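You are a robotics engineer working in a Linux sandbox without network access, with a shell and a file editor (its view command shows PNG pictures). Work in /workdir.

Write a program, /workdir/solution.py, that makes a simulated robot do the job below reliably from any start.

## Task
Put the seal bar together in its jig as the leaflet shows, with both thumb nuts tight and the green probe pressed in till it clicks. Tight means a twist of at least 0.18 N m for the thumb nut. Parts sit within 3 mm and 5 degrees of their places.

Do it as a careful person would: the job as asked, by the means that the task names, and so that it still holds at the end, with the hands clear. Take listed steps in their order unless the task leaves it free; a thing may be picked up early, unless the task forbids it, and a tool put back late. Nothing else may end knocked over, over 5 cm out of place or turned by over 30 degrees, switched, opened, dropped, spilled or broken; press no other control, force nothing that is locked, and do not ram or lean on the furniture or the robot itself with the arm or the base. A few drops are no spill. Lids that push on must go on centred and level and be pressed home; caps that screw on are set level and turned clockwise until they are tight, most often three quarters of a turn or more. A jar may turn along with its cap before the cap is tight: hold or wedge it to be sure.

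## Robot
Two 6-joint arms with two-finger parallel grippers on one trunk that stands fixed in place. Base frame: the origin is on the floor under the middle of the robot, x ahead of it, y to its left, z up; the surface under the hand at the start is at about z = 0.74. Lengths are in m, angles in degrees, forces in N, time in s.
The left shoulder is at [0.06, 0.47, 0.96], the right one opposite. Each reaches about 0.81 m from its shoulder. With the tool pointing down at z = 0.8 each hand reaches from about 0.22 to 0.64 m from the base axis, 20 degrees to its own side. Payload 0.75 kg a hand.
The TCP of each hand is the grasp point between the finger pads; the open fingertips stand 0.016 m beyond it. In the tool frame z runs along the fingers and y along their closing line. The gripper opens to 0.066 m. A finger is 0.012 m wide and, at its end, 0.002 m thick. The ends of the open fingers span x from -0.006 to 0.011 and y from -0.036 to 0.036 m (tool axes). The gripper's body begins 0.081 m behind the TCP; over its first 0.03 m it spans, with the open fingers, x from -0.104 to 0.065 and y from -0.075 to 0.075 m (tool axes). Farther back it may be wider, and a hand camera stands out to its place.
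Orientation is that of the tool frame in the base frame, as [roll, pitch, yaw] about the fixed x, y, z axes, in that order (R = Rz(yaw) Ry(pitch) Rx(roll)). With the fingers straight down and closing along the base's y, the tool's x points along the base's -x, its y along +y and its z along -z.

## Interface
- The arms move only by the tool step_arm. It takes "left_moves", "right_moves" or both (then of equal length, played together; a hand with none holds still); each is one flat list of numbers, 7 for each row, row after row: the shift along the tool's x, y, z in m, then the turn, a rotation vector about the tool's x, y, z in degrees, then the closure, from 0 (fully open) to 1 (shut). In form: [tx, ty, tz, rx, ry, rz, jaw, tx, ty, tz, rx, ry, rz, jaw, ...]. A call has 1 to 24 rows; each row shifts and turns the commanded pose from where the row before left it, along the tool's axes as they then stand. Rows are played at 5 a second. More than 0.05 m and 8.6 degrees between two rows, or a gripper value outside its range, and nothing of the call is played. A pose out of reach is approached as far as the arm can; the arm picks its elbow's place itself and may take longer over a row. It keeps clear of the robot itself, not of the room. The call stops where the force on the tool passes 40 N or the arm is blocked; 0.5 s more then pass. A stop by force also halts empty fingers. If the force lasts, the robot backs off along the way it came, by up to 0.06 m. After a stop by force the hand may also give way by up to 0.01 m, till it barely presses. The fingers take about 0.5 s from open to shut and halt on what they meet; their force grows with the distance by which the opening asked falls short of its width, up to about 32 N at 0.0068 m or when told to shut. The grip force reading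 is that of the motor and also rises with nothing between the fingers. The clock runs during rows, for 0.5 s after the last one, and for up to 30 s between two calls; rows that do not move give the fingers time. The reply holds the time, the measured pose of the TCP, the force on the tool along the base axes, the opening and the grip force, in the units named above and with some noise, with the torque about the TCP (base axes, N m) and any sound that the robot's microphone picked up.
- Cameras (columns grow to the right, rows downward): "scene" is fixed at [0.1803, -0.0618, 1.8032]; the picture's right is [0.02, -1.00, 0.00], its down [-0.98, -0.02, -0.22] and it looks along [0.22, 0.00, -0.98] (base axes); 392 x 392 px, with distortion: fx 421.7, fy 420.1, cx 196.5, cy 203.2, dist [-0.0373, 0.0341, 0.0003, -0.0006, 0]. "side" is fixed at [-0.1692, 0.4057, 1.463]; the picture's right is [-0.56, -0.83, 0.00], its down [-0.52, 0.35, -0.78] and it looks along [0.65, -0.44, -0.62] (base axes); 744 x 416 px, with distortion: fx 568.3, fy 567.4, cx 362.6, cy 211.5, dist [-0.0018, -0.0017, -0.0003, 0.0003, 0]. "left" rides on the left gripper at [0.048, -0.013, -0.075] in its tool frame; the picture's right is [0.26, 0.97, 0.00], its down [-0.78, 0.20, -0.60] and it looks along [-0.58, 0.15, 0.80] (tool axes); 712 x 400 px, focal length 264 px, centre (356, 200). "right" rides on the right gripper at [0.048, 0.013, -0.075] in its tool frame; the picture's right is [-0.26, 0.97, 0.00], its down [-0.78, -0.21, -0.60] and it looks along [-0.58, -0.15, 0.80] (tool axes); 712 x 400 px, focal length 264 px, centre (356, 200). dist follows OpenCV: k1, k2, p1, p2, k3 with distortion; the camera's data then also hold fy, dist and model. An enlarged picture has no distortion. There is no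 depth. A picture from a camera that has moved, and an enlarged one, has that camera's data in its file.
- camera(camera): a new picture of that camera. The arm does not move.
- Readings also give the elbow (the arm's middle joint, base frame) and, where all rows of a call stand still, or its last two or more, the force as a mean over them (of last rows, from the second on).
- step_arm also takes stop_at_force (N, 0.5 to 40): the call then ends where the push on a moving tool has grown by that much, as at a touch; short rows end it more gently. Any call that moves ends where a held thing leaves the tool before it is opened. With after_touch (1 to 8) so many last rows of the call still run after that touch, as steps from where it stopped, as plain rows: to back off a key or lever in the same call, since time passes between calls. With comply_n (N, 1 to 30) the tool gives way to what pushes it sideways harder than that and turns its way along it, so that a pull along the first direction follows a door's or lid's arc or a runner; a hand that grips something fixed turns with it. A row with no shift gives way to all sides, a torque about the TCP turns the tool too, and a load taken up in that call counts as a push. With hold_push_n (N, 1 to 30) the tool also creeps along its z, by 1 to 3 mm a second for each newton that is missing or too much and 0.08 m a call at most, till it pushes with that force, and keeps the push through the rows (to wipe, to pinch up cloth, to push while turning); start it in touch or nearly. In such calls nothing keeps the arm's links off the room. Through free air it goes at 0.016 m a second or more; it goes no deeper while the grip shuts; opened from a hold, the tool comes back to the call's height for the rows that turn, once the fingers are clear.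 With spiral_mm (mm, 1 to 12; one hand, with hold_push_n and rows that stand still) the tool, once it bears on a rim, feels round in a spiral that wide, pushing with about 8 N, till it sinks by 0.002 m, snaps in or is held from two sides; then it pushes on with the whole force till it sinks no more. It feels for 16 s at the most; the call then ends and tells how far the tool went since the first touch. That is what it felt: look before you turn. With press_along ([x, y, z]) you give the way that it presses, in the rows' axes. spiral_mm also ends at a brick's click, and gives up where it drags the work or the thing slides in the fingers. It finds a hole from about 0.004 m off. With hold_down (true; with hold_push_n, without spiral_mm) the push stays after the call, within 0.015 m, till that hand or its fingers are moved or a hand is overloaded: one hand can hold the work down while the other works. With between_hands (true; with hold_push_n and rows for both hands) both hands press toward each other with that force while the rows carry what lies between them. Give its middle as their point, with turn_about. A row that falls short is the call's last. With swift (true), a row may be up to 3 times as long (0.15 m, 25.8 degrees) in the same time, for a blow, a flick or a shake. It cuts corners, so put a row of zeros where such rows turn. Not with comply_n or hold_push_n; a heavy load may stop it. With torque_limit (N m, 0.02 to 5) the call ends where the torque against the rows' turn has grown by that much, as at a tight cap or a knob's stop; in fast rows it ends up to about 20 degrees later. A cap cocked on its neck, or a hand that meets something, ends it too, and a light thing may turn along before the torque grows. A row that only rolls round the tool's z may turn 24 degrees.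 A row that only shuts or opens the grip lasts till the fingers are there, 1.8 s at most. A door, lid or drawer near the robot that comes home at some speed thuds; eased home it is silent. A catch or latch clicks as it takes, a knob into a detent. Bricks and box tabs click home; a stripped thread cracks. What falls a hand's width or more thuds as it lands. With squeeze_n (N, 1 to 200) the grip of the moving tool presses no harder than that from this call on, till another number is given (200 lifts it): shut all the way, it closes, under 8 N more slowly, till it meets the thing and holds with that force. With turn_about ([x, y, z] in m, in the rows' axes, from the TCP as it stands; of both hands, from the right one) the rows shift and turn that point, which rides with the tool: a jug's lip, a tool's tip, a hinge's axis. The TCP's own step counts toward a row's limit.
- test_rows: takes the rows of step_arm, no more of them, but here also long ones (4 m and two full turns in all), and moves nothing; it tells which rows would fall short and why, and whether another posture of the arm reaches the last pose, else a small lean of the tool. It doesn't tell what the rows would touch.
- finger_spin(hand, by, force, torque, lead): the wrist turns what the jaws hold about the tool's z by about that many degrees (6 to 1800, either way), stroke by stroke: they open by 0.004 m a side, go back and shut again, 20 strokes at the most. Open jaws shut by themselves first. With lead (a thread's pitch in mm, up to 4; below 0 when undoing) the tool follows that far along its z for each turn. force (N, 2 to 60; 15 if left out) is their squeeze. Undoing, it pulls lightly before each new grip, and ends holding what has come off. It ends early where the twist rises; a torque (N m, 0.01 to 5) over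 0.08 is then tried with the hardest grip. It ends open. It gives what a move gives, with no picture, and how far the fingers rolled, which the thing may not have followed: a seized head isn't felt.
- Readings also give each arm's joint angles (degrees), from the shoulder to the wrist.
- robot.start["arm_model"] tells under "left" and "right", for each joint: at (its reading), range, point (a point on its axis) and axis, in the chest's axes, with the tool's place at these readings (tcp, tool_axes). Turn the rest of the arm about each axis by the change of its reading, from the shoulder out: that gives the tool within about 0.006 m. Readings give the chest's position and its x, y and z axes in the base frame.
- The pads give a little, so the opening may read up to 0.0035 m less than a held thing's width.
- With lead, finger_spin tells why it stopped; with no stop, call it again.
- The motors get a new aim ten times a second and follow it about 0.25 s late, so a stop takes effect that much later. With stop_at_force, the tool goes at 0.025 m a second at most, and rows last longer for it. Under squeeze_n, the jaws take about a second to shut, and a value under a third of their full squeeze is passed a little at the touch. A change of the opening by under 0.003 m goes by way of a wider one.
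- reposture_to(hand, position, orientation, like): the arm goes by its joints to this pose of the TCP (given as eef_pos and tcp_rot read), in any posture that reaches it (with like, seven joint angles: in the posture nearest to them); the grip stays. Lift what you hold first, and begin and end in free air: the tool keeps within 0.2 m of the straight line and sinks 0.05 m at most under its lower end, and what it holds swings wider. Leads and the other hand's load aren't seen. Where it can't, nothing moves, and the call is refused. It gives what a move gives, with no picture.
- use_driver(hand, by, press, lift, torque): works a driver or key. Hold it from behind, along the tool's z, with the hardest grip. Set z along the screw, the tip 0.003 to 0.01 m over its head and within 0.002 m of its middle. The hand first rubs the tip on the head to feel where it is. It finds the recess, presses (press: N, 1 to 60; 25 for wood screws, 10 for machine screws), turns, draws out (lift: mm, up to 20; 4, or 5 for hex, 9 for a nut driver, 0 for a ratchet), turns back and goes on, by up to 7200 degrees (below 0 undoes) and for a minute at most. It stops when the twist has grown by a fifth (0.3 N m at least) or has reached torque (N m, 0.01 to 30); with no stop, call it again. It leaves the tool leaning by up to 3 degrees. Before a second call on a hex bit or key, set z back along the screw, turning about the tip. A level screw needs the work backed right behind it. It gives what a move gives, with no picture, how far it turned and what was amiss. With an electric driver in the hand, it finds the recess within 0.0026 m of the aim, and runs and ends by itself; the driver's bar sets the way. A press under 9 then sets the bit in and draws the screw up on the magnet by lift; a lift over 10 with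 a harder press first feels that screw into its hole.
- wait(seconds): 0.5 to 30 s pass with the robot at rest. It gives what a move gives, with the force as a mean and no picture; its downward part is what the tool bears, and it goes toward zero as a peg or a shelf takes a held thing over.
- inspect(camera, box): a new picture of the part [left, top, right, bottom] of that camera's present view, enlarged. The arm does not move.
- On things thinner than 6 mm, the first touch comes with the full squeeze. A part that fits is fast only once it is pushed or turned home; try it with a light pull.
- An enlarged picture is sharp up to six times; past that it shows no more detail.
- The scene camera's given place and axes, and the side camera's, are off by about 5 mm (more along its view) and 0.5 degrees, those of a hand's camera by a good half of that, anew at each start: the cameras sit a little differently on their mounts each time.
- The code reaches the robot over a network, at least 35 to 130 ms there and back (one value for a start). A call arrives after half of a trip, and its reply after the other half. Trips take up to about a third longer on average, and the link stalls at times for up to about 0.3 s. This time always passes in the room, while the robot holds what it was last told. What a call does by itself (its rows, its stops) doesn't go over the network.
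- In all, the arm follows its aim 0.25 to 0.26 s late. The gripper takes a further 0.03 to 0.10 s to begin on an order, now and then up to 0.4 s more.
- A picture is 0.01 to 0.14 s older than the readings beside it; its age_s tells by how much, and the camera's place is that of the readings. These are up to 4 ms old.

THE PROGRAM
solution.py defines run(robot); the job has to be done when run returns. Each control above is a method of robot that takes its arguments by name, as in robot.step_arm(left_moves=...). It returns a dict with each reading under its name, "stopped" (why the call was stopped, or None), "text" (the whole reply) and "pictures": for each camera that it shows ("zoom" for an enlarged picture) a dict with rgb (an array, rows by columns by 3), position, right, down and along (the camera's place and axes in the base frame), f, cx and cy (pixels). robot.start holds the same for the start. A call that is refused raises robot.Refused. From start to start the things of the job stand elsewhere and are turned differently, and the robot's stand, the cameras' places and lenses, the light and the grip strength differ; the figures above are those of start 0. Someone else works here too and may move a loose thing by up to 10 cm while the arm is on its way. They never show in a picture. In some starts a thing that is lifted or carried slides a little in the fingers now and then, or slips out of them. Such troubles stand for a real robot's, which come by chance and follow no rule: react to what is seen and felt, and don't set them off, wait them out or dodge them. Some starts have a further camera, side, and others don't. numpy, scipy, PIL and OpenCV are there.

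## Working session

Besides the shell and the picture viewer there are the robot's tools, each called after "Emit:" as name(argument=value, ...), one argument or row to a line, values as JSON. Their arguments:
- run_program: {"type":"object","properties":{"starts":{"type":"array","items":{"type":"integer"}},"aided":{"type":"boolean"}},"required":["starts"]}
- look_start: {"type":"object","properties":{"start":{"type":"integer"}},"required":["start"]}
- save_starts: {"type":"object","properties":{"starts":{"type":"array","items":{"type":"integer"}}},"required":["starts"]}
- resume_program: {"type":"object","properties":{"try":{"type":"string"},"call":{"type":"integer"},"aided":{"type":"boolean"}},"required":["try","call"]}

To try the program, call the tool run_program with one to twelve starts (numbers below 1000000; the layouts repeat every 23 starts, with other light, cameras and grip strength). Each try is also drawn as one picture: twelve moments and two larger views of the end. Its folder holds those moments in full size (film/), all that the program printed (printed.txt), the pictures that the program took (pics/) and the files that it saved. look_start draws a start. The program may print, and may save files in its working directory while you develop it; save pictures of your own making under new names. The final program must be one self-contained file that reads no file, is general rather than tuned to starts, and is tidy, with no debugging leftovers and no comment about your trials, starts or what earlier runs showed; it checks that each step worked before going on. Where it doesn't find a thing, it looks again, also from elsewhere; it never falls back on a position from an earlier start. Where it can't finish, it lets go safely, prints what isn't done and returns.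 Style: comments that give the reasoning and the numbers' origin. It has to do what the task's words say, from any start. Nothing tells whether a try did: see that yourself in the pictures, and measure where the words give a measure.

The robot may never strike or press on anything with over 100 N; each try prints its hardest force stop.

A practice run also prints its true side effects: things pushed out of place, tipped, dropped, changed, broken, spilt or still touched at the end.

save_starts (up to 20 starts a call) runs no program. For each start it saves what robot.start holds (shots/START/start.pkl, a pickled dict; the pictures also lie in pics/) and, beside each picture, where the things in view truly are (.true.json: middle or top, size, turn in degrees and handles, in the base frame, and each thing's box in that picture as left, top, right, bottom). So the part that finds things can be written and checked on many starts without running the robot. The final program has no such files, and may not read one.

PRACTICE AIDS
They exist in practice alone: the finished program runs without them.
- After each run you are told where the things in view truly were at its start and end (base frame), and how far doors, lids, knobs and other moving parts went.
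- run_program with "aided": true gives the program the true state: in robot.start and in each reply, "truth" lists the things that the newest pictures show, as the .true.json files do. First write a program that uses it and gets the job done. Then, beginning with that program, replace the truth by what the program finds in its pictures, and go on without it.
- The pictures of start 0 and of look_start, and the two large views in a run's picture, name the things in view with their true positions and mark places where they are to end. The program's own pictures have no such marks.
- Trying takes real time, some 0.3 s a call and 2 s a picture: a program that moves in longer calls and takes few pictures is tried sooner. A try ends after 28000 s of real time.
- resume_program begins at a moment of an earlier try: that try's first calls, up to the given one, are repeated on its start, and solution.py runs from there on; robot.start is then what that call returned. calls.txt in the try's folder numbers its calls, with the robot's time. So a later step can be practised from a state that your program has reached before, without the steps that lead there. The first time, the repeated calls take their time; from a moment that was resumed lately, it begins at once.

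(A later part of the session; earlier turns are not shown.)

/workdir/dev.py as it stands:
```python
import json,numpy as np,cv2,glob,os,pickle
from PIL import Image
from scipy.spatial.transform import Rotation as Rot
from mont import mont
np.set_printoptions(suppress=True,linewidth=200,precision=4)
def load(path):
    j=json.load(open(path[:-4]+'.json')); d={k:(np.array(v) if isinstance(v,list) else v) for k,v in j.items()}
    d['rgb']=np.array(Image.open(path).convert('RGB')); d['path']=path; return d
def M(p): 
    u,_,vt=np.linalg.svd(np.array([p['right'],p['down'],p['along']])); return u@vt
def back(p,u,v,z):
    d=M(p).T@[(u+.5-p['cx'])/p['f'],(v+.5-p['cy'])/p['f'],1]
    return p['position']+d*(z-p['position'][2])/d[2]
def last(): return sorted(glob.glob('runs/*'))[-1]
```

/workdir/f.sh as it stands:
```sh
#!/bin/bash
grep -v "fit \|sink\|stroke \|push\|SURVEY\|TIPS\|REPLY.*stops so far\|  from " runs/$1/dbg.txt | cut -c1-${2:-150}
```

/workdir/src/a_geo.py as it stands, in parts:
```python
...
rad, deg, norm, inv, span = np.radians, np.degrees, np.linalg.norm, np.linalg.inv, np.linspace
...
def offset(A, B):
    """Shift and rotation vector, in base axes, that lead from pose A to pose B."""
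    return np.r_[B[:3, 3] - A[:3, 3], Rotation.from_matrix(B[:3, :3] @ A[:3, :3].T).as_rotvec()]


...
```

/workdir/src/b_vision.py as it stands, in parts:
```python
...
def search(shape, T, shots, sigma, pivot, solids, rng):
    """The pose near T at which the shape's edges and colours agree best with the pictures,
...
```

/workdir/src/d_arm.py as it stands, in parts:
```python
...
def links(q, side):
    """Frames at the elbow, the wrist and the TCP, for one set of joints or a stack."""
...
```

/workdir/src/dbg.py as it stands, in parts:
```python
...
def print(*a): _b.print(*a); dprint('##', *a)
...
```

```bash
cd /workdir && cat k4.py; cat > n2.py <<'EOF'
from lib import *
import sys,re
np.set_printoptions(suppress=True,linewidth=200,precision=1)
for d in sys.argv[1:]:
    log,calls=pickle.load(open(f'runs/{d}/log.pkl','rb'))
    for i,c in enumerate(calls):
        mid=c['edges'].mean(0); lag=deg(c['aim']-c['q'])
        if abs(lag[0])>1.6:
            t=re.search(r'clock: ([\d.]+)',c['text']).group(1); F=re.search(c['name']+r'_contact_force: (.*)',c['text']).group(1)
            print(d,i,t,c['name'],'n',c['n'],'q0',deg(c['q0']),'q',deg(c['q']),'lag',lag,'p',c['pose'][:3,3]*1e3,F,c['stopped'])
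EOF
python3 n2.py 024_start0 024_start8 024_start1 024_start5 024_start7 | cut -c1-260
```

```text
from lib import *
import re,sys
np.set_printoptions(suppress=True,linewidth=200,precision=1)
log,calls=pickle.load(open('runs/'+sys.argv[1]+'/log.pkl','rb'))
a,b=float(sys.argv[2]),float(sys.argv[3])
for c in calls:
    t=float(re.search(r'clock: ([\d.]+)',c['text']).group(1))
    if a<=t<=b:
        n=c['name']; g=lambda k: re.search(n+'_'+k+r': (.*)',c['text']).group(1)
        print(t,n,c['n'],c['pose'][:3,3]*1e3,c['pose'][:3,2]*10,deg(c['aim']-c['q']),g('contact_force'),g('moment'),g('finger_gap'),g('finger_force'),c['stopped'] or '', [l for l in c['text'].split('\n') if 'heard' in l])
024_start0 550 877.4 left n 2 q0 [-41.   61.5  53.1 -48.3  40.1 -96.2] q [-40.9  61.6  53.1 -48.8  40.1 -95.8] lag [ 1.7 -0.   1.9 -0.6 -1.4  0.9] p [505.2 -50.1 793.4] [-0.9, -3.0, 4.9] None
024_start0 551 878.5 left n 2 q0 [-40.9  61.6  53.1 -48.8  40.1 -95.8] q [-40.9  61.5  53.1 -48.5  39.7 -95.9] lag [ 1.8 -1.1  1.9 -0.7 -1.3  1. ] p [507.  -49.6 793.5] [2.4, -7.6, 1.4] None
024_start0 552 879.5 left n 2 q0 [-40.9  61.5  53.1 -48.5  39.7 -95.9] q [-40.9  61.5  53.3 -49.   39.5 -95.5] lag [ 1.7  0.   1.8 -0.4 -0.6  0.8] p [507.3 -49.7 793.6] [-3.3, -3.5, 7.2] None
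024_start0 553 880.5 left n 2 q0 [-40.9  61.5  53.3 -49.   39.5 -95.5] q [-40.8  61.7  52.6 -48.2  40.1 -96.4] lag [ 1.7 -0.1  1.5 -0.9 -1.   1.3] p [507.7 -49.7 793.6] [-5.4, 0.8, 4.4] None
024_start0 748 1245.4 left n 3 q0 [-37.9  66.1  42.1 -48.   50.3  77.5] q [-37.9  66.9  41.7 -48.2  50.1  77.9] lag [ 1.6 -1.1  2.8 -1.  -0.9  1.6] p [523.2 -36.8 792.4] [-10.0, 2.5, 2.2] None
024_start0 1145 2537.6 right n 20 q0 [ 34.2  61.5  24.3  13.7  90.1 -72.9] q [ -1.  -27.8 125.3   2.8  82.4   0.9] lag [ 2.1 -0.1 -0.3 -1.1  0.9  3.8] p [ 270.  -475.1 1019.2] [4.7, 1.0, 2.2] None
024_start0 1146 2538.4 right n 1 q0 [ -1.  -27.8 125.3   2.8  82.4   0.9] q [ -2.8 -27.5 126.6   3.7  80.7  -1.1] lag [ 1.9  0.5 -0.3 -0.9  0.9  2.8] p [ 270.7 -479.1 1011.3] [-0.1, 0.8, 2.7] None
024_start0 1216 2694.3 right n 33 q0 [ 40.3  55.9  35.4   9.5  74.  151.6] q [ -0.8 -26.3 121.6   2.7  84.7   1.5] lag [ 2.  -0.2  0.1 -1.1  0.7  2.8] p [ 278.  -475.  1032.3] [5.1, 1.1, 1.7] None
024_start0 1217 2695.1 right n 1 q0 [ -0.8 -26.3 121.6   2.7  84.7   1.5] q [ -2.5 -24.5 120.1   3.5  85.3  -0.2] lag [ 1.7  0.3 -0.7 -0.9  0.4  2.6] p [ 284.  -478.7 1033.5] [-4.7, 1.4, -3.8] None
024_start1 805 2566.0 right n 1 q0 [ -1.4 -27.6 122.8   1.6  85.1   0.5] q [ -3.7 -27.1 122.8   4.   84.6  -2.7] lag [ 1.8  0.7 -0.7 -1.1  0.8  2.4] p [ 276.1 -471.3 1025.9] [-2.3, 1.2, 0.5] None
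024_start5 772 2204.2 right n 17 q0 [ 27.1  50.2  54.   33.3  59.5 -75.5] q [ -1.2 -28.8 125.3  -1.   82.1  -4.4] lag [ 1.6 -0.7  0.6 -1.1  0.7  2.5] p [ 273.4 -472.3 1020.8] [4.7, -0.4, 1.4] None
024_start5 810 2277.6 right n 2 q0 [ 51.7  52.   72.3 -89.6  33.4 -72. ] q [ 51.7  52.   72.5 -89.6  33.2 -72.1] lag [ 1.7  1.   0.6  1.8 -0.2 -0.1] p [576.3 -36.8 836.2] [3.8, 0.3, 6.5] None
024_start7 499 750.1 left n 3 q0 [-40.1  62.7  51.2 -50.6  40.4 -96.4] q [-40.1  62.8  51.  -50.4  40.7 -96.6] lag [ 1.7  0.6  1.5 -0.2 -0.2  0.4] p [491.7 -36.9 788.6] [-5.9, -1.2, 7.0] None
024_start7 502 754.3 left n 2 q0 [-40.4  61.3  53.6 -50.9  39.5 -96.1] q [-40.4  61.5  53.  -50.2  40.5 -96.9] lag [ 2.1  0.7  0.4 -0.7 -0.4  0.7] p [486.2 -35.2 790.5] [-9.5, 1.7, 6.0] None
024_start7 503 755.3 left n 2 q0 [-40.4  61.5  53.  -50.2  40.5 -96.9] q [-40.3  61.8  52.7 -50.7  40.5 -96.3] lag [ 2.   0.7  0.5 -0.4 -0.7  0.8] p [487.1 -35.9 790.2] [-10.4, 3.8, 7.3] None
024_start7 504 756.2 left n 2 q0 [-40.3  61.8  52.7 -50.7  40.5 -96.3] q [-40.2  61.9  52.3 -50.5  40.5 -96.5] lag [ 2.   0.6  0.7 -0.3 -0.9  0.4] p [488.2 -36.  789.8] [-11.0, 2.5, 6.1] None
024_start7 505 757.2 left n 2 q0 [-40.2  61.9  52.3 -50.5  40.5 -96.5] q [-40.3  62.   52.1 -49.8  40.5 -97.3] lag [ 2.  -1.4  1.5 -0.9 -1.1  1.2] p [488.5 -35.9 789.6] [0.8, -7.1, -2.2] None
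024_start7 506 758.2 left n 2 q0 [-40.3  62.   52.1 -49.8  40.5 -97.3] q [-40.3  61.9  52.3 -50.1  40.  -97.1] lag [ 2.  -1.4  1.6 -1.1 -0.9  1.6] p [489.3 -36.3 790. ] [1.7, -6.6, -2.0] None
024_start7 507 759.2 left n 2 q0 [-40.3  61.9  52.3 -50.1  40.  -97.1] q [-40.2  61.9  52.4 -50.7  40.1 -96.1] lag [ 1.9 -0.4  1.6 -0.6 -0.3  0.9] p [489.3 -36.1 790.3] [-1.8, -5.6, 2.3] None
024_start7 508 760.1 left n 2 q0 [-40.2  61.9  52.4 -50.7  40.1 -96.1] q [-40.2  61.9  52.3 -50.6  40.3 -96.1] lag [ 1.9 -0.4  1.2 -0.4 -0.4  0.4] p [489.  -35.9 790.2] [-5.8, -0.7, 2.1] None
024_start7 509 761.1 left n 2 q0 [-40.2  61.9  52.3 -50.6  40.3 -96.1] q [-40.3  61.8  52.6 -50.4  39.5 -96.6] lag [ 2.1 -0.3  1.4 -0.5 -0.2  0.5] p [490.  -36.2 789.9] [6.6, -11.6, 2.1] None
024_start7 510 762.0 left n 2 q0 [-40.3  61.8  52.6 -50.4  39.5 -96.6] q [-40.3  61.9  52.3 -50.1  40.2 -96.6] lag [ 2.   0.6  0.9 -0.8 -0.2  1.1] p [489.1 -36.  789.9] [-10.2, 1.9, 6.6] None
024_start7 512 765.0 left n 2 q0 [-40.2  61.9  52.4 -49.9  40.2 -96.7] q [-40.2  61.9  52.2 -50.   40.5 -97.3] lag [ 1.9 -1.6  1.9 -0.7 -0.5  0.7] p [489.  -35.5 790.3] [6.1, -11.0, -4.0] None
024_start7 513 766.0 left n 2 q0 [-40.2  61.9  52.2 -50.   40.5 -97.3] q [-40.3  61.7  52.6 -49.9  40.2 -97.3] lag [ 1.9 -1.6  1.8 -0.6 -0.5  1.4] p [489.  -35.2 790.5] [9.2, -13.6, -3.9] None
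024_start7 514 767.0 left n 2 q0 [-40.3  61.7  52.6 -49.9  40.2 -97.3] q [-40.2  61.7  52.6 -50.3  40.3 -96.6] lag [ 1.8 -0.5  0.8 -0.3 -0.4  0.9] p [489.  -35.1 791.2] [0.2, -5.6, 1.5] None
024_start7 515 767.9 left n 2 q0 [-40.2  61.7  52.6 -50.3  40.3 -96.6] q [-40.2  61.6  52.5 -49.7  40.4 -97.1] lag [ 1.9 -0.5  0.8 -0.7 -0.7  0.7] p [489.1 -34.7 791.1] [-7.9, 1.4, 1.9] None
024_start7 516 768.9 left n 2 q0 [-40.2  61.6  52.5 -49.7  40.4 -97.1] q [-40.2  61.8  52.5 -50.3  40.2 -96.7] lag [ 1.8  0.5  1.4 -0.4 -0.6  0.8] p [490.  -35.1 791. ] [-7.6, 0.7, 9.6] None
024_start7 517 769.9 left n 2 q0 [-40.2  61.8  52.5 -50.3  40.2 -96.7] q [-40.2  61.3  53.1 -49.9  40.1 -97.2] lag [ 1.8 -1.2  1.3 -0.4 -0.1  0.7] p [489.2 -33.8 791.7] [10.3, -13.2, -3.6] None
024_start7 518 770.8 left n 2 q0 [-40.2  61.3  53.1 -49.9  40.1 -97.2] q [-40.1  61.6  52.6 -50.2  40.4 -96.9] lag [ 1.7  0.7  0.7 -0.3 -0.3  0.8] p [489.5 -34.3 791.4] [-9.9, 3.5, 8.9] None
024_start7 519 771.8 left n 2 q0 [-40.1  61.6  52.6 -50.2  40.4 -96.9] q [-40.2  61.8  52.2 -50.   40.4 -97.1] lag [ 1.8  0.5  1.  -0.2 -0.8  0.7] p [490.2 -35.1 791.1] [-8.9, 2.3, 7.8] None
024_start7 520 772.8 left n 2 q0 [-40.2  61.8  52.2 -50.   40.4 -97.1] q [-40.3  61.5  52.6 -49.1  39.9 -97.5] lag [ 2.  -1.3  1.6 -1.1 -0.4  1.3] p [490.2 -34.6 791.1] [8.4, -13.1, -3.4] None
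024_start7 521 773.7 left n 2 q0 [-40.3  61.5  52.6 -49.1  39.9 -97.5] q [-40.1  61.7  52.5 -50.3  40.5 -96.7] lag [ 1.7  0.6  0.9 -0.5 -0.4  1. ] p [489.9 -34.5 791.7] [-4.9, 0.7, 6.8] None
024_start7 523 777.1 left n 2 q0 [-40.   61.6  52.6 -50.2  40.3 -96.5] q [-40.1  61.6  52.5 -49.8  40.5 -97.3] lag [ 1.8 -1.4  0.9 -0.5 -0.4  0.7] p [489.8 -34.2 792. ] [0.9, -6.3, -2.4] None
024_start7 524 778.0 left n 2 q0 [-40.1  61.6  52.5 -49.8  40.5 -97.3] q [-40.1  61.6  52.5 -49.8  40.4 -97.3] lag [ 1.8 -1.5  1.2 -0.6 -0.5  1.3] p [490.5 -34.1 792.1] [8.1, -11.5, -3.3] None
024_start7 525 779.0 left n 2 q0 [-40.1  61.6  52.5 -49.8  40.4 -97.3] q [-40.1  61.5  52.6 -49.9  40.3 -97. ] lag [ 1.8 -1.5  1.1 -0.6 -0.2  1.1] p [490.5 -33.9 792.1] [9.2, -11.3, -3.1] None
024_start7 526 780.0 left n 2 q0 [-40.1  61.5  52.6 -49.9  40.3 -97. ] q [-40.   61.5  52.4 -49.4  40.9 -97.5] lag [ 1.6 -0.4  0.9 -0.9 -0.6  1. ] p [490.5 -32.8 792.7] [-8.9, 4.2, 2.2] None
024_start7 756 1251.3 right n 2 q0 [ 34.3  56.2  51.1  30.3  59.7 104.6] q [ 34.2  56.3  51.4  31.   59.4 104. ] lag [ 1.6  0.7 -0.9  0.8  0.7  0.1] p [510.7 -37.  821.2] [5.2, -1.9, 1.9] None
024_start7 757 1252.3 right n 2 q0 [ 34.2  56.3  51.4  31.   59.4 104. ] q [ 34.2  56.5  50.9  30.8  59.9 104.3] lag [ 1.7  0.6 -0.8  0.6  0.6  0.3] p [510.7 -36.9 821.1] [-4.4, -6.9, 1.3] None
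024_start7 758 1253.2 right n 2 q0 [ 34.2  56.5  50.9  30.8  59.9 104.3] q [ 34.3  56.3  51.1  30.4  59.8 104.5] lag [ 1.6 -1.5 -0.1  0.9  0.4  0.2] p [510.6 -37.3 821.7] [13.8, 6.3, -6.1] None
024_start7 759 1254.2 right n 2 q0 [ 34.3  56.3  51.1  30.4  59.8 104.5] q [ 34.2  56.7  50.3  30.4  60.4 104.8] lag [ 1.7  0.4 -0.2  1.2  0.2 -0.5] p [510.9 -36.8 821.5] [-4.6, -6.8, 0.9] None
024_start7 760 1255.2 right n 2 q0 [ 34.2  56.7  50.3  30.4  60.4 104.8] q [ 34.2  56.4  51.2  30.9  59.6 104.2] lag [ 1.7 -1.6 -0.1  1.   0.2 -0.3] p [510.5 -37.  820.9] [18.2, 8.6, -6.5] None
024_start7 761 1256.1 right n 2 q0 [ 34.2  56.4  51.2  30.9  59.6 104.2] q [ 34.2  56.4  50.8  30.6  60.1 104.5] lag [ 1.7 -0.6 -0.4  0.8  0.2  0. ] p [510.8 -37.2 822.1] [0.7, -3.6, -4.2] None
024_start7 762 1257.1 right n 2 q0 [ 34.2  56.4  50.8  30.6  60.1 104.5] q [ 34.2  56.4  50.9  30.6  60.1 104.5] lag [ 1.7 -0.5  0.1  1.2 -0.2 -0.5] p [510.8 -37.3 822.2] [9.4, 2.8, -2.3] None
024_start7 763 1258.3 right n 3 q0 [ 34.2  56.4  50.9  30.6  60.1 104.5] q [ 34.2  56.4  51.2  30.9  59.6 104.1] lag [ 1.7  0.7 -0.   1.1 -0.1 -0.4] p [510.8 -36.9 820.7] [3.1, -1.9, 3.3] None
024_start7 764 1259.4 right n 3 q0 [ 34.2  56.4  51.2  30.9  59.6 104.1] q [ 34.2  56.8  50.8  31.   59.8 104. ] lag [ 1.7  0.7 -0.2  0.6 -0.4 -0.1] p [510.9 -36.7 818.9] [-7.3, -9.7, 4.5] None
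024_start7 765 1260.6 right n 3 q0 [ 34.2  56.8  50.8  31.   59.8 104. ] q [ 34.2  56.7  51.1  31.1  59.5 103.8] lag [ 1.8  0.9  0.1  0.4 -0.5  0.1] p [510.9 -36.8 818.7] [6.5, -2.1, 9.1] None
024_start7 768 1263.5 right n 2 q0 [ 34.1  56.4  51.4  31.1  59.6 103.8] q [ 34.1  56.3  51.4  30.8  59.7 104. ] lag [ 1.7 -1.9  0.2  0.7  0.2  0.1] p [510.5 -38.2 820.7] [9.4, 3.1, -7.9] None
024_start7 769 1264.5 right n 2 q0 [ 34.1  56.3  51.4  30.8  59.7 104. ] q [ 34.2  56.3  51.4  30.6  59.7 104.1] lag [ 1.6 -1.9  0.2  0.9  0.2  0.1] p [510.4 -38.2 820.8] [15.8, 9.5, -9.1] None
024_start7 770 1265.6 right n 2 q0 [ 34.2  56.3  51.4  30.6  59.7 104.1] q [ 34.2  56.1  51.7  30.8  59.4 103.9] lag [ 1.6 -0.6 -0.1  1.   0.3  0.3] p [510.4 -38.2 820.9] [14.2, 5.9, -1.4] None
024_start7 771 1266.6 right n 2 q0 [ 34.2  56.1  51.7  30.8  59.4 103.9] q [ 34.1  56.3  51.4  30.9  59.7 104. ] lag [ 1.7  0.6 -0.4  0.8  0.5  0.5] p [510.6 -38.2 821. ] [-2.7, -6.4, 2.0] None
024_start7 772 1267.5 right n 2 q0 [ 34.1  56.3  51.4  30.9  59.7 104. ] q [ 34.1  56.3  51.4  30.9  59.7 104. ] lag [ 1.7 -1.9  0.   0.6  0.5  0.6] p [510.5 -38.2 820.8] [13.3, 5.1, -8.9] None
024_start7 773 1268.5 right n 2 q0 [ 34.1  56.3  51.4  30.9  59.7 104. ] q [ 34.1  56.2  51.5  30.9  59.6 103.9] lag [ 1.7 -1.9 -0.1  0.5  0.3  0.8] p [510.5 -38.3 821. ] [16.5, 7.7, -7.8] None
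024_start7 774 1269.5 right n 2 q0 [ 34.1  56.2  51.5  30.9  59.6 103.9] q [ 34.2  56.2  51.5  30.7  59.6 104. ] lag [ 1.6 -0.6 -0.5  0.5  0.7  0.9] p [510.5 -38.2 821.3] [9.0, 2.4, -4.2] None
024_start7 775 1270.4 right n 2 q0 [ 34.2  56.2  51.5  30.7  59.6 104. ] q [ 34.1  56.4  50.9  30.6  60.1 104.4] lag [ 1.7  0.4 -0.   1.1  0.3  0.6] p [510.8 -37.9 821.6] [-2.7, -6.7, 1.8] None
024_start7 776 1271.6 right n 3 q0 [ 34.1  56.4  50.9  30.6  60.1 104.4] q [ 34.1  56.4  51.3  31.1  59.6 103.9] lag [ 1.7 -0.7  0.6  0.8 -0.2  0.3] p [510.7 -37.5 820.2] [11.8, 4.0, -1.0] None
024_start7 777 1272.8 right n 3 q0 [ 34.1  56.4  51.3  31.1  59.6 103.9] q [ 34.1  56.5  51.3  31.   59.6 103.9] lag [ 1.7  0.6  0.7  0.4 -0.3  0.5] p [510.5 -37.7 819.2] [-1.6, -4.9, 3.9] None
024_start7 778 1273.9 right n 3 q0 [ 34.1  56.5  51.3  31.   59.6 103.9] q [ 34.1  56.5  51.3  31.   59.5 104. ] lag [ 1.7  0.7  0.9  0.7 -0.6  0.1] p [510.7 -37.7 819.1] [5.6, -1.3, 6.8] None
024_start7 779 1275.1 right n 3 q0 [ 34.1  56.5  51.3  31.   59.5 104. ] q [ 34.1  56.4  51.7  31.2  59.1 103.7] lag [ 1.7  1.1  0.7  0.4 -0.3  0.2] p [510.6 -37.5 819. ] [9.8, 1.1, 9.4] None
024_start7 782 1278.0 right n 2 q0 [ 34.1  56.1  51.3  30.6  59.9 104.4] q [ 34.1  56.5  50.8  30.7  60.2 104.4] lag [ 1.6  0.5 -0.2  1.   0.  -0.1] p [510.8 -38.  821. ] [-4.9, -6.0, 2.5] None
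024_start7 785 1280.9 right n 2 q0 [ 34.1  56.5  51.   31.3  59.8 103.7] q [ 34.1  56.8  50.9  31.2  59.7 104. ] lag [ 1.6  0.5 -0.5  0.2 -0.2  0.5] p [510.8 -37.  818.6] [-1.9, -6.0, 2.7] None
024_start7 788 1284.0 right n 2 q0 [ 34.2  56.8  50.8  31.   59.7 103.7] q [ 34.2  56.7  50.2  30.1  60.6 105. ] lag [ 1.6 -1.7 -0.3  0.9 -0.3 -0.1] p [511.  -37.4 821.4] [7.1, 1.6, -7.6] None
024_start7 792 1288.2 right n 2 q0 [ 34.2  56.6  51.1  30.8  59.6 104.1] q [ 34.2  56.6  51.1  30.8  59.6 104.1] lag [ 1.6  0.6 -1.1  0.5  0.5  0.5] p [510.7 -36.7 819.7] [-5.1, -7.8, 0.8] None
024_start7 796 1292.0 right n 2 q0 [ 34.2  56.9  50.4  30.7  60.2 104.2] q [ 34.2  56.6  50.8  30.8  60.  104.2] lag [ 1.6 -1.8 -0.1  0.5 -0.3  0.4] p [510.6 -36.8 820.9] [11.8, 4.3, -6.8] None
024_start7 799 1295.3 right n 3 q0 [ 34.2  57.   50.3  30.7  60.2 104.5] q [ 34.2  57.   50.4  30.9  60.1 104.3] lag [ 1.7  0.7  0.3  1.  -1.  -0.6] p [511.1 -36.6 819. ] [-0.3, -5.8, 7.4] None
024_start7 800 1296.5 right n 3 q0 [ 34.2  57.   50.4  30.9  60.1 104.3] q [ 34.1  56.7  51.   31.2  59.5 103.7] lag [ 1.7  1.2 -0.2  0.2 -0.7 -0.1] p [511.  -36.7 818.8] [-3.6, -8.4, 10.5] None
024_start7 801 1297.5 right n 2 q0 [ 34.1  56.7  51.   31.2  59.5 103.7] q [ 34.2  56.3  50.8  30.7  60.1 104.4] lag [ 1.8 -1.7 -0.9  0.5 -0.2  0.3] p [510.8 -36.6 823.8] [7.0, 0.8, -7.5] None
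024_start7 802 1298.5 right n 2 q0 [ 34.2  56.3  50.8  30.7  60.1 104.4] q [ 34.3  56.4  51.2  30.5  59.5 104.5] lag [ 1.7  0.7 -0.1  0.7 -0.2  0.3] p [510.8 -36.7 820.9] [3.3, -2.3, 1.5] None
024_start7 803 1299.4 right n 2 q0 [ 34.3  56.4  51.2  30.5  59.5 104.5] q [ 34.3  56.6  50.7  30.5  59.9 104.4] lag [ 1.7  0.6 -1.   1.2  0.   0.4] p [510.9 -36.6 820.7] [-6.8, -8.6, 0.8] None
024_start7 804 1300.5 right n 2 q0 [ 34.3  56.6  50.7  30.5  59.9 104.4] q [ 34.3  56.6  50.7  30.6  60.  104.5] lag [ 1.8 -1.8  0.2  1.2 -0.3  0.4] p [510.8 -36.6 820.8] [17.4, 7.5, -6.7] None
024_start7 805 1301.5 right n 2 q0 [ 34.3  56.6  50.7  30.6  60.  104.5] q [ 34.3  56.6  50.7  30.6  60.  104.4] lag [ 1.8 -1.9  0.3  1.3 -0.6  0.2] p [510.8 -36.6 821. ] [12.4, 4.3, -6.8] None
024_start7 806 1302.5 right n 2 q0 [ 34.3  56.6  50.7  30.6  60.  104.4] q [ 34.3  56.1  51.5  30.8  59.3 104.4] lag [ 1.8 -1.6 -0.3  1.1 -0.   0.6] p [510.8 -36.9 822. ] [17.0, 7.2, -6.7] None
024_start7 807 1303.5 right n 2 q0 [ 34.3  56.1  51.5  30.8  59.3 104.4] q [ 34.3  56.4  50.6  30.5  60.2 104.6] lag [ 1.8  0.7 -0.9  0.9 -0.2  0.5] p [510.8 -36.7 822.8] [-6.7, -8.5, 1.2] None
024_start7 808 1304.4 right n 2 q0 [ 34.3  56.4  50.6  30.5  60.2 104.6] q [ 34.2  56.8  50.6  30.6  60.  104.5] lag [ 1.8  0.4  0.3  1.3 -0.5 -0. ] p [510.8 -36.6 819.8] [-3.2, -6.2, 2.6] None
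024_start7 809 1305.4 right n 2 q0 [ 34.2  56.8  50.6  30.6  60.  104.5] q [ 34.3  56.1  51.4  30.6  59.6 104.3] lag [ 1.8 -1.3 -0.3  1.1 -0.1  0.5] p [510.5 -37.2 823. ] [16.4, 8.4, -6.0] None
024_start7 810 1306.3 right n 2 q0 [ 34.3  56.1  51.4  30.6  59.6 104.3] q [ 34.2  56.2  51.   30.7  59.8 104.5] lag [ 1.8  1.  -1.3  1.  -0.   0.7] p [510.8 -36.6 823.5] [-3.8, -7.6, 2.6] None
024_start7 811 1307.5 right n 3 q0 [ 34.2  56.2  51.   30.7  59.8 104.5] q [ 34.2  56.8  50.5  30.7  60.1 104.6] lag [ 1.8  0.7 -0.9  1.  -0.5  0.3] p [511.  -36.8 820.3] [-10.1, -11.6, 2.5] None
024_start7 812 1308.7 right n 3 q0 [ 34.2  56.8  50.5  30.7  60.1 104.6] q [ 34.2  56.7  50.9  30.9  59.7 104.2] lag [ 1.8  0.9 -0.   1.1 -0.6  0. ] p [510.7 -36.9 818.9] [3.5, -3.0, 7.7] None
024_start7 813 1309.9 right n 3 q0 [ 34.2  56.7  50.9  30.9  59.7 104.2] q [ 34.1  56.9  50.5  31.   60.  104.3] lag [ 1.9  0.9 -0.1  0.8 -1.2 -0.1] p [511.  -36.7 818.8] [-10.1, -12.8, 8.8] None
024_start7 814 1310.8 right n 2 q0 [ 34.1  56.9  50.5  31.   60.  104.3] q [ 34.3  56.4  51.4  30.7  59.4 104.2] lag [ 1.7 -1.8  0.4  0.9 -0.4  0. ] p [510.6 -37.2 819.9] [11.8, 5.1, -6.6] None
024_start7 815 1311.8 right n 2 q0 [ 34.3  56.4  51.4  30.7  59.4 104.2] q [ 34.2  56.1  51.7  30.9  59.2 104.1] lag [ 1.7 -1.7  0.3  1.1  0.1  0.4] p [510.5 -37.5 821.1] [13.9, 5.8, -6.5] None
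024_start7 816 1312.8 right n 2 q0 [ 34.2  56.1  51.7  30.9  59.2 104.1] q [ 34.2  56.   51.8  30.9  59.2 104.1] lag [ 1.7 -1.7  0.2  0.7  0.4  0.8] p [510.5 -37.7 821.6] [20.5, 9.8, -7.6] None
024_start7 817 1313.7 right n 2 q0 [ 34.2  56.   51.8  30.9  59.2 104.1] q [ 34.2  56.   51.6  30.6  59.6 104.3] lag [ 1.8 -0.4 -0.8  0.9  0.3  0.6] p [510.5 -38.3 822.3] [0.1, -3.0, -4.1] None
024_start7 818 1314.7 right n 2 q0 [ 34.2  56.   51.6  30.6  59.6 104.3] q [ 34.2  55.9  52.3  31.1  58.7 103.8] lag [ 1.7 -0.3 -0.2  0.9  0.6  0.5] p [510.5 -37.9 820.5] [14.0, 5.8, -0.2] None
024_start7 819 1315.7 right n 2 q0 [ 34.2  55.9  52.3  31.1  58.7 103.8] q [ 34.2  56.2  51.6  30.8  59.4 104.3] lag [ 1.7  0.7 -0.8  0.8  0.7  0.6] p [510.5 -37.9 820.9] [-3.4, -6.1, 0.2] None
024_start7 820 1316.6 right n 2 q0 [ 34.2  56.2  51.6  30.8  59.4 104.3] q [ 34.1  55.9  52.   30.9  59.2 104.1] lag [ 1.8 -1.5 -0.2  1.   0.9  0.4] p [510.5 -38.6 821.4] [18.2, 9.9, -9.6] None
024_start7 821 1317.6 right n 2 q0 [ 34.1  55.9  52.   30.9  59.2 104.1] q [ 34.1  56.2  51.5  30.9  59.7 104.3] lag [ 1.9  0.7 -0.6  0.6  0.8  0.6] p [510.9 -38.5 821.6] [-2.4, -5.8, 1.0] None
024_start7 822 1318.6 right n 2 q0 [ 34.1  56.2  51.5  30.9  59.7 104.3] q [ 34.1  56.1  51.7  30.9  59.5 104.2] lag [ 1.8 -1.7  0.   0.5  0.3  0.3] p [510.7 -38.6 821.4] [19.6, 11.0, -7.3] None
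024_start7 823 1319.5 right n 2 q0 [ 34.1  56.1  51.7  30.9  59.5 104.2] q [ 34.1  55.8  52.2  30.9  59.  104. ] lag [ 1.8 -1.4 -0.4  0.5  1.1  0.4] p [510.4 -38.6 821.5] [22.9, 12.0, -8.7] None
024_start7 824 1320.7 right n 3 q0 [ 34.1  55.8  52.2  30.9  59.  104. ] q [ 34.2  56.2  51.5  30.7  59.5 104.3] lag [ 1.8  0.8 -0.5  0.9  0.9  0.2] p [510.7 -38.2 820.7] [-2.7, -6.6, 0.7] None
024_start7 825 1321.9 right n 3 q0 [ 34.2  56.2  51.5  30.7  59.5 104.3] q [ 34.   56.5  51.5  31.2  59.5 104. ] lag [1.9 0.7 0.2 0.8 0.2 0.1] p [510.8 -38.6 818.8] [7.2, -0.2, 4.1] None
024_start7 826 1323.0 right n 3 q0 [ 34.   56.5  51.5  31.2  59.5 104. ] q [ 34.   56.5  51.5  31.2  59.5 104. ] lag [ 1.9  0.8  0.6  0.3 -0.3 -0.1] p [510.8 -38.4 818.8] [2.6, -3.8, 6.0] None
024_start7 827 1324.2 right n 3 q0 [ 34.   56.5  51.5  31.2  59.5 104. ] q [ 34.1  56.3  51.8  31.   59.1 103.9] lag [ 1.8 -0.2  0.7  0.3 -0.4 -0.3] p [510.8 -38.3 818.6] [10.2, 3.2, 3.2] None
024_start7 828 1325.4 right n 3 q0 [ 34.1  56.3  51.8  31.   59.1 103.9] q [ 34.1  56.3  51.9  31.1  59.  103.8] lag [ 1.8  1.2  0.6  0.5 -0.3 -0.2] p [510.7 -38.  818.9] [5.4, -2.3, 9.5] None
024_start7 832 1329.2 right n 2 q0 [ 34.1  56.1  51.7  31.2  59.6 104. ] q [ 34.1  56.   52.   31.2  59.4 103.8] lag [ 1.7 -2.   0.2  0.2  0.9 -0.1] p [509.9 -38.4 821.6] [23.6, 13.1, -10.2] None
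024_start7 833 1330.2 right n 2 q0 [ 34.1  56.   52.   31.2  59.4 103.8] q [ 34.1  56.   51.9  31.1  59.4 103.9] lag [ 1.6 -0.6 -0.4 -0.   1.3  0.2] p [509.9 -38.3 821.8] [11.8, 6.5, -7.0] None
024_start7 835 1332.1 right n 2 q0 [ 34.2  56.   51.5  30.6  60.  104.1] q [ 34.1  56.1  51.5  30.6  59.8 104. ] lag [ 1.6 -2.1  0.7  0.9  0.3 -0.2] p [510.  -38.7 821.8] [23.2, 12.6, -9.4] None
024_start7 836 1333.1 right n 2 q0 [ 34.1  56.1  51.5  30.6  59.8 104. ] q [ 34.1  56.   51.6  30.7  59.8 104. ] lag [ 1.6 -2.1  0.9  1.   0.2 -0.2] p [509.9 -38.7 822. ] [20.8, 13.0, -9.3] None
024_start7 837 1334.1 right n 2 q0 [ 34.1  56.   51.6  30.7  59.8 104. ] q [ 34.1  56.   51.7  30.7  59.7 103.9] lag [ 1.6 -2.1  0.9  1.   0.1 -0. ] p [509.8 -38.7 822. ] [21.9, 13.3, -8.4] None
024_start7 840 1337.4 right n 3 q0 [ 34.   56.   51.9  31.3  59.5 103.6] q [ 34.   56.1  52.   31.3  59.3 103.5] lag [1.7 1.  0.2 0.1 0.5 1. ] p [510.5 -38.9 820.8] [8.0, 2.0, 3.7] None
024_start7 841 1338.5 right n 3 q0 [ 34.   56.1  52.   31.3  59.3 103.5] q [ 34.1  56.3  51.6  30.9  59.5 103.9] lag [1.6 1.  0.5 0.2 0.4 0.8] p [510.5 -38.7 819.3] [1.6, -2.1, 4.8] None
024_start7 842 1339.7 right n 3 q0 [ 34.1  56.3  51.6  30.9  59.5 103.9] q [ 34.1  56.3  51.7  30.9  59.4 103.9] lag [ 1.6  1.1  1.   0.8 -0.   0. ] p [510.4 -38.7 819.2] [4.9, -1.0, 7.0] None
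024_start7 843 1340.9 right n 3 q0 [ 34.1  56.3  51.7  30.9  59.4 103.9] q [ 34.   56.3  51.9  31.4  59.3 103.6] lag [ 1.8  1.3  1.   0.4 -0.1 -0. ] p [510.5 -38.9 819.2] [10.4, 2.1, 10.4] None
024_start7 1249 2553.4 right n 2 q0 [ 30.   66.6  43.2  34.2  47.8 145.9] q [ 30.   66.5  43.3  34.1  47.9 145.9] lag [ 1.7  1.4  1.5 -1.6  0.8  0.2] p [584.7 -59.8 769. ] [17.0, 7.9, 5.9] None
024_start7 1250 2554.3 right n 2 q0 [ 30.   66.5  43.3  34.1  47.9 145.9] q [ 30.   66.9  42.4  33.7  48.7 145.9] lag [ 2.   1.5  1.9 -1.5  0.3  0.2] p [584.4 -59.4 768.9] [4.6, 0.6, 8.4] None
024_start7 1251 2555.3 right n 2 q0 [ 30.   66.9  42.4  33.7  48.7 145.9] q [ 30.   66.3  43.6  34.1  47.6 145.8] lag [ 2.   2.1  1.6 -1.9  0.8  0.3] p [584.8 -60.1 768.9] [19.4, 9.5, 10.5] None
024_start7 1266 2624.2 right n 33 q0 [  27.    46.7   54.5   26.8   68.4 -115.8] q [ -3.7 -23.3 119.   -0.3  86.3  -9. ] lag [ 1.6  0.5 -0.6 -1.4  0.5  2.1] p [ 268.9 -476.  1032.7] [4.2, 0.5, 1.8] None
```

```bash
cd /workdir && cat > n3.py <<'EOF'
from lib import *
import sys,re
np.set_printoptions(suppress=True,linewidth=200,precision=1)
d=sys.argv[1]
log,calls=pickle.load(open(f'runs/{d}/log.pkl','rb'))
for i,c in enumerate(calls):
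    t=re.search(r'clock: ([\d.]+)',c['text']).group(1); side=1 if c['name']=='right' else -1
    if c['stopped']: print(t,c['name'],'STOP',c['stopped'][:70])
    if c['n']>8 and norm(c['pose'][:3,3]-(0.27,-0.47*side,1.03))<.04 and c['name']==sys.argv[2]:
        A=links(c['aim'],side)[2]; B=links(c['q'],side)[2]
        print(t,c['name'],'lag',deg(c['aim']-c['q']),(offset(B,A)*[1e3,1e3,1e3,57,57,57]))
EOF
python3 n3.py 024_start0 right; python3 n3.py 024_start8 left;  ./f.sh 024_start8 140 | grep -B6 -A2 "met some\|cannot be"
```

```text
4.1 right lag [-0.1  0.1 -0.3 -0.8  0.3  0.2] [ 0.3 -3.   1.4 -0.8  0.1 -0.2]
119.5 right lag [ 0.2 -0.9  0.8 -1.  -0.   1. ] [-4.3 -2.6 -1.  -1.  -0.1 -0.6]
194.2 right lag [ 1.1 -0.8  0.3 -1.2  0.6  1.3] [-4.5 -0.1  1.5 -1.2  0.2 -0. ]
318.3 right lag [ 0.9 -0.1  0.1 -0.8  0.1  0.9] [-1.   0.4 -0.3 -0.8  0.1  0.1]
541.9 right lag [ 0.9  0.1 -0.2 -0.8  0.2  1.2] [ 0.2  0.9  0.5 -0.7  0.1 -0.2]
723.5 right lag [ 0.8 -0.6  0.2 -0.9  0.3  1.2] [-2.7  0.1  1.  -0.9 -0.  -0.2]
923.5 right lag [ 1.1  0.1 -0.2 -1.   0.3  1.4] [-0.4  0.7  0.3 -1.   0.3 -0.2]
1158.9 right lag [-0.1  0.2 -0.1 -1.  -0.1  0.1] [ 0.9 -4.1 -0.2 -1.  -0.  -0.1]
1266.8 right lag [ 1.3 -0.1  0.  -1.2  0.1  1.9] [-0.7  0.7 -0.1 -1.1  0.1 -0.5]
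1382.6 right lag [ 0.6 -0.2  0.2 -1.2  0.   0.9] [-1.  -2.  -0.2 -1.2  0.  -0.2]
1482.5 right lag [ 0.3  0.1 -0.2 -0.8  0.5  0.4] [-0.8 -1.5  0.6 -0.8  0.4  0. ]
1952.8 left STOP stopped in row 12 (left hand): the torque grew by the amount asked; th
2004.4 right lag [ 0.8  0.1 -0.3 -1.2  0.5  1.2] [-0.4 -1.3  1.1 -1.2  0.3 -0.3]
2479.1 right STOP stopped in row 16 (right hand): the torque grew by the amount asked; t
2537.6 right lag [ 2.1 -0.1 -0.3 -1.1  0.9  3.8] [-2.5  3.6  1.6 -1.1  0.7 -1.5]
2694.3 right lag [ 2.  -0.2  0.1 -1.1  0.7  2.8] [-3.6  3.7 -0.2 -1.1  0.8 -0.7]
4.1 left lag [-0.4 -0.1 -0.3  1.1  0.2 -0.4] [ 0.3  2.4  2.1  1.1 -0.2 -0.1]
64.4 left lag [-1.  -0.1 -0.4  1.2  0.6 -1.3] [-1.   0.4  2.2  1.2  0.2  0.1]
246.7 left lag [-0.8 -0.5 -0.1  1.4  0.5 -0.8] [-2.1  1.7  2.   1.3 -0.  -0.1]
349.6 left lag [-0.9 -0.  -0.4  1.4  0.4 -1.2] [ 0.3  1.3  2.1  1.4 -0.   0.1]
463.0 left lag [-1.3 -0.2  0.2  1.5 -0.  -1.3] [-1.   0.3 -0.4  1.5  0.  -0.1]
550.8 left lag [-1.2 -0.2 -0.2  1.7  0.3 -2.1] [-0.9  1.2  1.2  1.7  0.1  0.6]
679.6 left lag [-1.1 -0.1 -0.2  1.5  0.1 -1.8] [ 0.1  1.   1.3  1.5 -0.1  0.5]
707.6 left lag [-1.1 -0.1 -0.3  1.7  0.4 -1.3] [-0.5  1.5  1.7  1.7  0.1 -0. ]
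1341.5 left STOP stopped in row 7 (left hand): the torque grew by the amount asked; the
1399.5 left lag [ 0.   1.1 -1.   1.1  0.4  0.3] [ 3.7  4.1  0.9  1.1  0.5 -0.4]
1464.5 left lag [-0.1  0.7 -0.6  1.4  0.4 -0.3] [1.7 4.4 0.1 1.3 0.6 0.1]
1940.1 right STOP stopped in row 9 (right hand): the torque grew by the amount asked; th
1996.3 left lag [ 0.2  0.3 -0.4  1.   0.7  0.7] [-0.2  4.3  0.8  1.   0.5 -0.6]
2164.0 left lag [-0.1  0.6 -0.5  1.2  0.4  0.1] [ 1.1  3.8  0.1  1.2  0.5 -0.3]
   over [-0.6  0.8 46.6 -0.3  0.4  0. ]
   over [-2.1  1.3 39.7  0.3  0.3 -0.3]
CHECKPOINT clamp_over 288 clock 414.0
   before release [-0.4  0.2  1.5  1.  -0.  -0.2]
SEATED clamp [-0.4  0.2 -0.1 -0.1 -0.2 -0.2] 0.75
CHECKPOINT left4 323 clock 448.1
## While fitting the plate: the left hand has met something
CHECKPOINT trouble 328 clock 463.8
MOVE plate left 12 direct [-59.  68.  48. -53.  20.  64.] [-0.      0.0586  0.0153  1.    ]
--
   over [-0.9  0.3 28.4 -0.3 -0.   0.4]
   over [-0.6 -0.  28.2 -0.3 -0.  -0.3]
CHECKPOINT plate_over 369 clock 516.9
   before release [-0.6  0.8  0.6  0.2  0.3 -0.1]
SEATED plate [-0.2  0.7 -0.4 -0.1 -0.3 -0.2] 0.91
CHECKPOINT left3 391 clock 538.7
## While fitting the nut: the left hand has met something
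CHECKPOINT trouble 395 clock 551.6
MOVE nut right 21 direct [ 29.  65.  54. -64.  35.  86.] [-0.006   0.0011  0.0178  1.    ]
   at pick [-0.3 -1.3 -0.9 -0.4 -0.1  0.1] 0.4
   gap 0.026 held [ 9.5883  1.4297 15.2322]
   place mark [-inf] raised 0.0
## While fitting the nut: it cannot be set down as it is held
CHECKPOINT trouble 418 clock 584.6
   place mark [17.9677] raised 0.0
```

```bash
cd /workdir && ./f.sh 024_start7 120 | sed -n 1,75p | grep -v CHECKP
```

```text
MOVE heater left 19 direct [-12.  44.  89. -50.  50. -69.] [0.     0.0086 0.0119 1.    ]
   at pick [-0.6 -1.   0.1  0.1  0.2 -0. ] 0.1
   gap 0.0116 held [-0.852  -0.6399 14.2047]
   place mark [2.441] raised 8.113360748624011
   over [ 0.6  2.1 21.7 -0.4  0.   0.2]
   over [ 1.3  0.3 16.2  0.3 -0.   0.2]
   before release [ 0.2  0.9  8.9  0.3 -0.   0.3]
   before release [-0.2 -0.1 11.4  0.1 -0.  -0.1]
SEATED heater [-0.1 -0.2  0.3  0.7 -0.   0.4] 0.67
MOVE heater left 24 direct [ -8.  54.  72. -54.  59. -68.] [0.     0.0106 0.011  1.    ]
   at pick [ 0.1 -1.   0.1 -0.1  0.1  0.1] -3.2
   gap 0.0112 held [-0.8264  0.1038 14.6987]
   place mark [7.9206] raised 5.419948486834469
   over [-0.2  1.7 21.7 -1.  -0.   0. ]
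   over [ 1.5  0.6 14.7 -0.3 -0.   0.5]
   CAUGHT 7.946001659202229
   CAUGHT 8.41711411180912
   CAUGHT 8.911387391726922
   CAUGHT 7.2410675540697245
   CAUGHT 6.819037826135799
   CAUGHT 8.300980762069532
   CAUGHT 9.232807697437394
   CAUGHT 7.317627280737371
   CAUGHT 6.23322319437658
   before release [ 3.3 -2.8 10.8 -0.1 -0.   0.3]
   before release [ 0.4  0.4 13.7  0.1 -0.  -0.5]
   before release [ 0.9  0.8 14.4 -0.1 -0.   0.3]
   before release [ 0.9  2.  14.9 -0.  -0.   0.3]
   place mark [10.4324] raised 3.964494279091735
   over [ 2.6 -0.6 24.9  3.3 -0.  -0.1]
   over [-0.2  0.5 16.6 -0.   0.   0.1]
   CAUGHT 8.853753884711658
   CAUGHT 8.941541913284556
   CAUGHT 7.820192087523381
   CAUGHT 7.738427907652445
   before release [ 0.9 -1.8 10.6 -0.1 -0.  -0.5]
   before release [ 2.4  1.2 12.7  0.5  0.   0.2]
   before release [ 1.   1.6 14.  -0.  -0.   0.3]
   before release [ 1.4  1.  14.6  0.  -0.   0.2]
   place mark [10.2965] raised 4.160263902127315
   over [ 1.1  1.2 20.9  0.3 -0.  -0. ]
   over [ 1.5 -0.  17.4  0.  -0.   0.4]
   CAUGHT 9.309303615280594
   CAUGHT 9.630980261933765
   CAUGHT 9.326878840312801
   CAUGHT 7.827920330221283
   CAUGHT 7.654884689834662
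   CAUGHT 9.62363782365272
   CAUGHT 9.335001552656097
   CAUGHT 8.23085364447762
   CAUGHT 7.917268820311296
   before release [-0.2 -3.8  8.1 -0.2 -0.  -0.4]
   before release [-2.5 -2.6  9.6  0.  -0.  -0.5]
   before release [-1.6 -1.3 11.2 -0.1 -0.  -0.4]
   before release [ 1.   0.7 13.1 -0.1 -0.   0.1]
## While fitting the heater: it does not go on
   place mark [7.715] raised 0.0
MOVE heater right 31 direct [ 46.  44.  84.  10.  34. 149.] [ 0.     -0.0046  0.0127  1.    ]
   at pick [-1.  -0.6 -1.  -0.1  0.7  0. ] -0.9
   gap 0.0116 held [ 1.3583  0.7661 12.9603]
   place mark [11.1158] raised 6.433606024893179
   over [-1.5 -0.2 21.4  0.5  0.   0.1]
   over [-1.7  0.8 17.3  0.4  0.   0.3]
   before release [-0.1  3.8  7.9  0.1 -0.  -0.5]
   before release [-1.4  0.6  9.5 -0.1 -0.   0.4]
SEATED heater [-0.4  1.1 -0.1  0.   0.   0. ] 0.74
```

```bash
cd /workdir && cat > n4.py <<'EOF'
from lib import *
import sys,re
np.set_printoptions(suppress=True,linewidth=200,precision=1)
# median lag of each joint near the bar, in windows
for d in sys.argv[1:]:
    log,calls=pickle.load(open(f'runs/{d}/log.pkl','rb'))
    for name in 'left','right':
        rows=[(float(re.search(r'clock: ([\d.]+)',c['text']).group(1)),deg(c['edges'].mean(0))[0]) for c in calls if c['name']==name and c['pose'][0,3]>.33]
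        rows=np.array(rows); out=[]
        for t in range(0,2800,100):
            m=(rows[:,0]>=t)&(rows[:,0]<t+100)
            out.append('%4.1f'%np.median(rows[m,1]) if m.sum()>3 else '   .')
        print(d[4:].ljust(8),name[0],' '.join(out))
EOF
python3 n4.py 024_start0 024_start1 024_start5 024_start7 024_start8 024_start19
```

```text
start0   l  0.1    . -0.1 -0.1 -0.0  0.0 -0.1  0.0 -0.0  0.1    .  0.1  0.2  0.0 -0.2 -0.1 -0.1 -0.1 -0.2 -0.1    .    .    .    .    .  0.1    .    .
start0   r  0.0  0.1    .    .    .    .    .    .    .    .  0.0  0.0 -0.0  0.0    .    .    .    .    .    . -0.1 -0.1 -0.2 -0.3 -0.4  0.0  0.1    .
start1   l -0.0  0.1  0.2  0.1  0.1  0.1  0.1 -0.0 -0.0 -0.0 -0.0 -0.0  0.0  0.0  0.0  0.1    .    .    .    .    .    . -0.0  0.1  0.2  0.2    .    .
start1   r  0.1    .    .    .    .    .    .    .  0.0    .    .    .    .    .    .    . -0.1 -0.0 -0.1  0.0  0.0  0.0  0.2  0.5    .    .    .    .
start5   l -0.1 -0.1    . -0.2 -0.0 -0.1    .    .    .    . -0.0  0.1  0.1  0.1  0.2  0.2  0.0    .    .    .    .    .    .    .    .    .    .    .
start5   r -0.0    .  0.1  0.1  0.1  0.1  0.1  0.1  0.1  0.1  0.1    .    .    .    .    . -0.1 -0.1 -0.1 -0.1 -0.1 -0.0  0.3  0.2    .    .    .    .
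start7   l  0.0  0.1  0.0  0.1  0.2  0.1  0.1  0.2  0.1  0.1    .    .    .    .  0.1  0.0 -0.1 -0.2 -0.1 -0.0    .    .    .    .    .    .    .    .
start7   r  0.1    .    .    .    .    .    .    . -0.1 -0.0  0.1  0.1  1.0  1.0  0.0    .    .    .    .  0.0 -0.1  0.0  0.0  0.0 -0.0  0.3 -0.2    .
start8   l  0.1  0.0 -0.0  0.0 -0.0  0.1  0.0  0.0  0.0  0.0  0.0  0.1  0.1  0.1    .    .    .    .    .    .    .  0.0    .    .    .    .    .    .
start8   r  0.1    .    .    .    . -0.1  0.0  0.1  0.1    .    .    .    .    . -0.1 -0.0 -0.1 -0.0 -0.1 -0.0  0.2    .    .    .    .    .    .    .
start19  l -0.1  0.0  0.0  0.0    .  0.3  0.4  0.3  0.2  0.3  0.0    . -0.1 -0.1 -0.1 -0.1 -0.1 -0.0    . -0.1    .    .    .    .    .    .    .    .
start19  r  0.0    .    .    . -0.1    .    .    .    .    .    .  0.0    .    .    .    .    .    . -0.0    .    .    .    .    .    .    .    .    .
```

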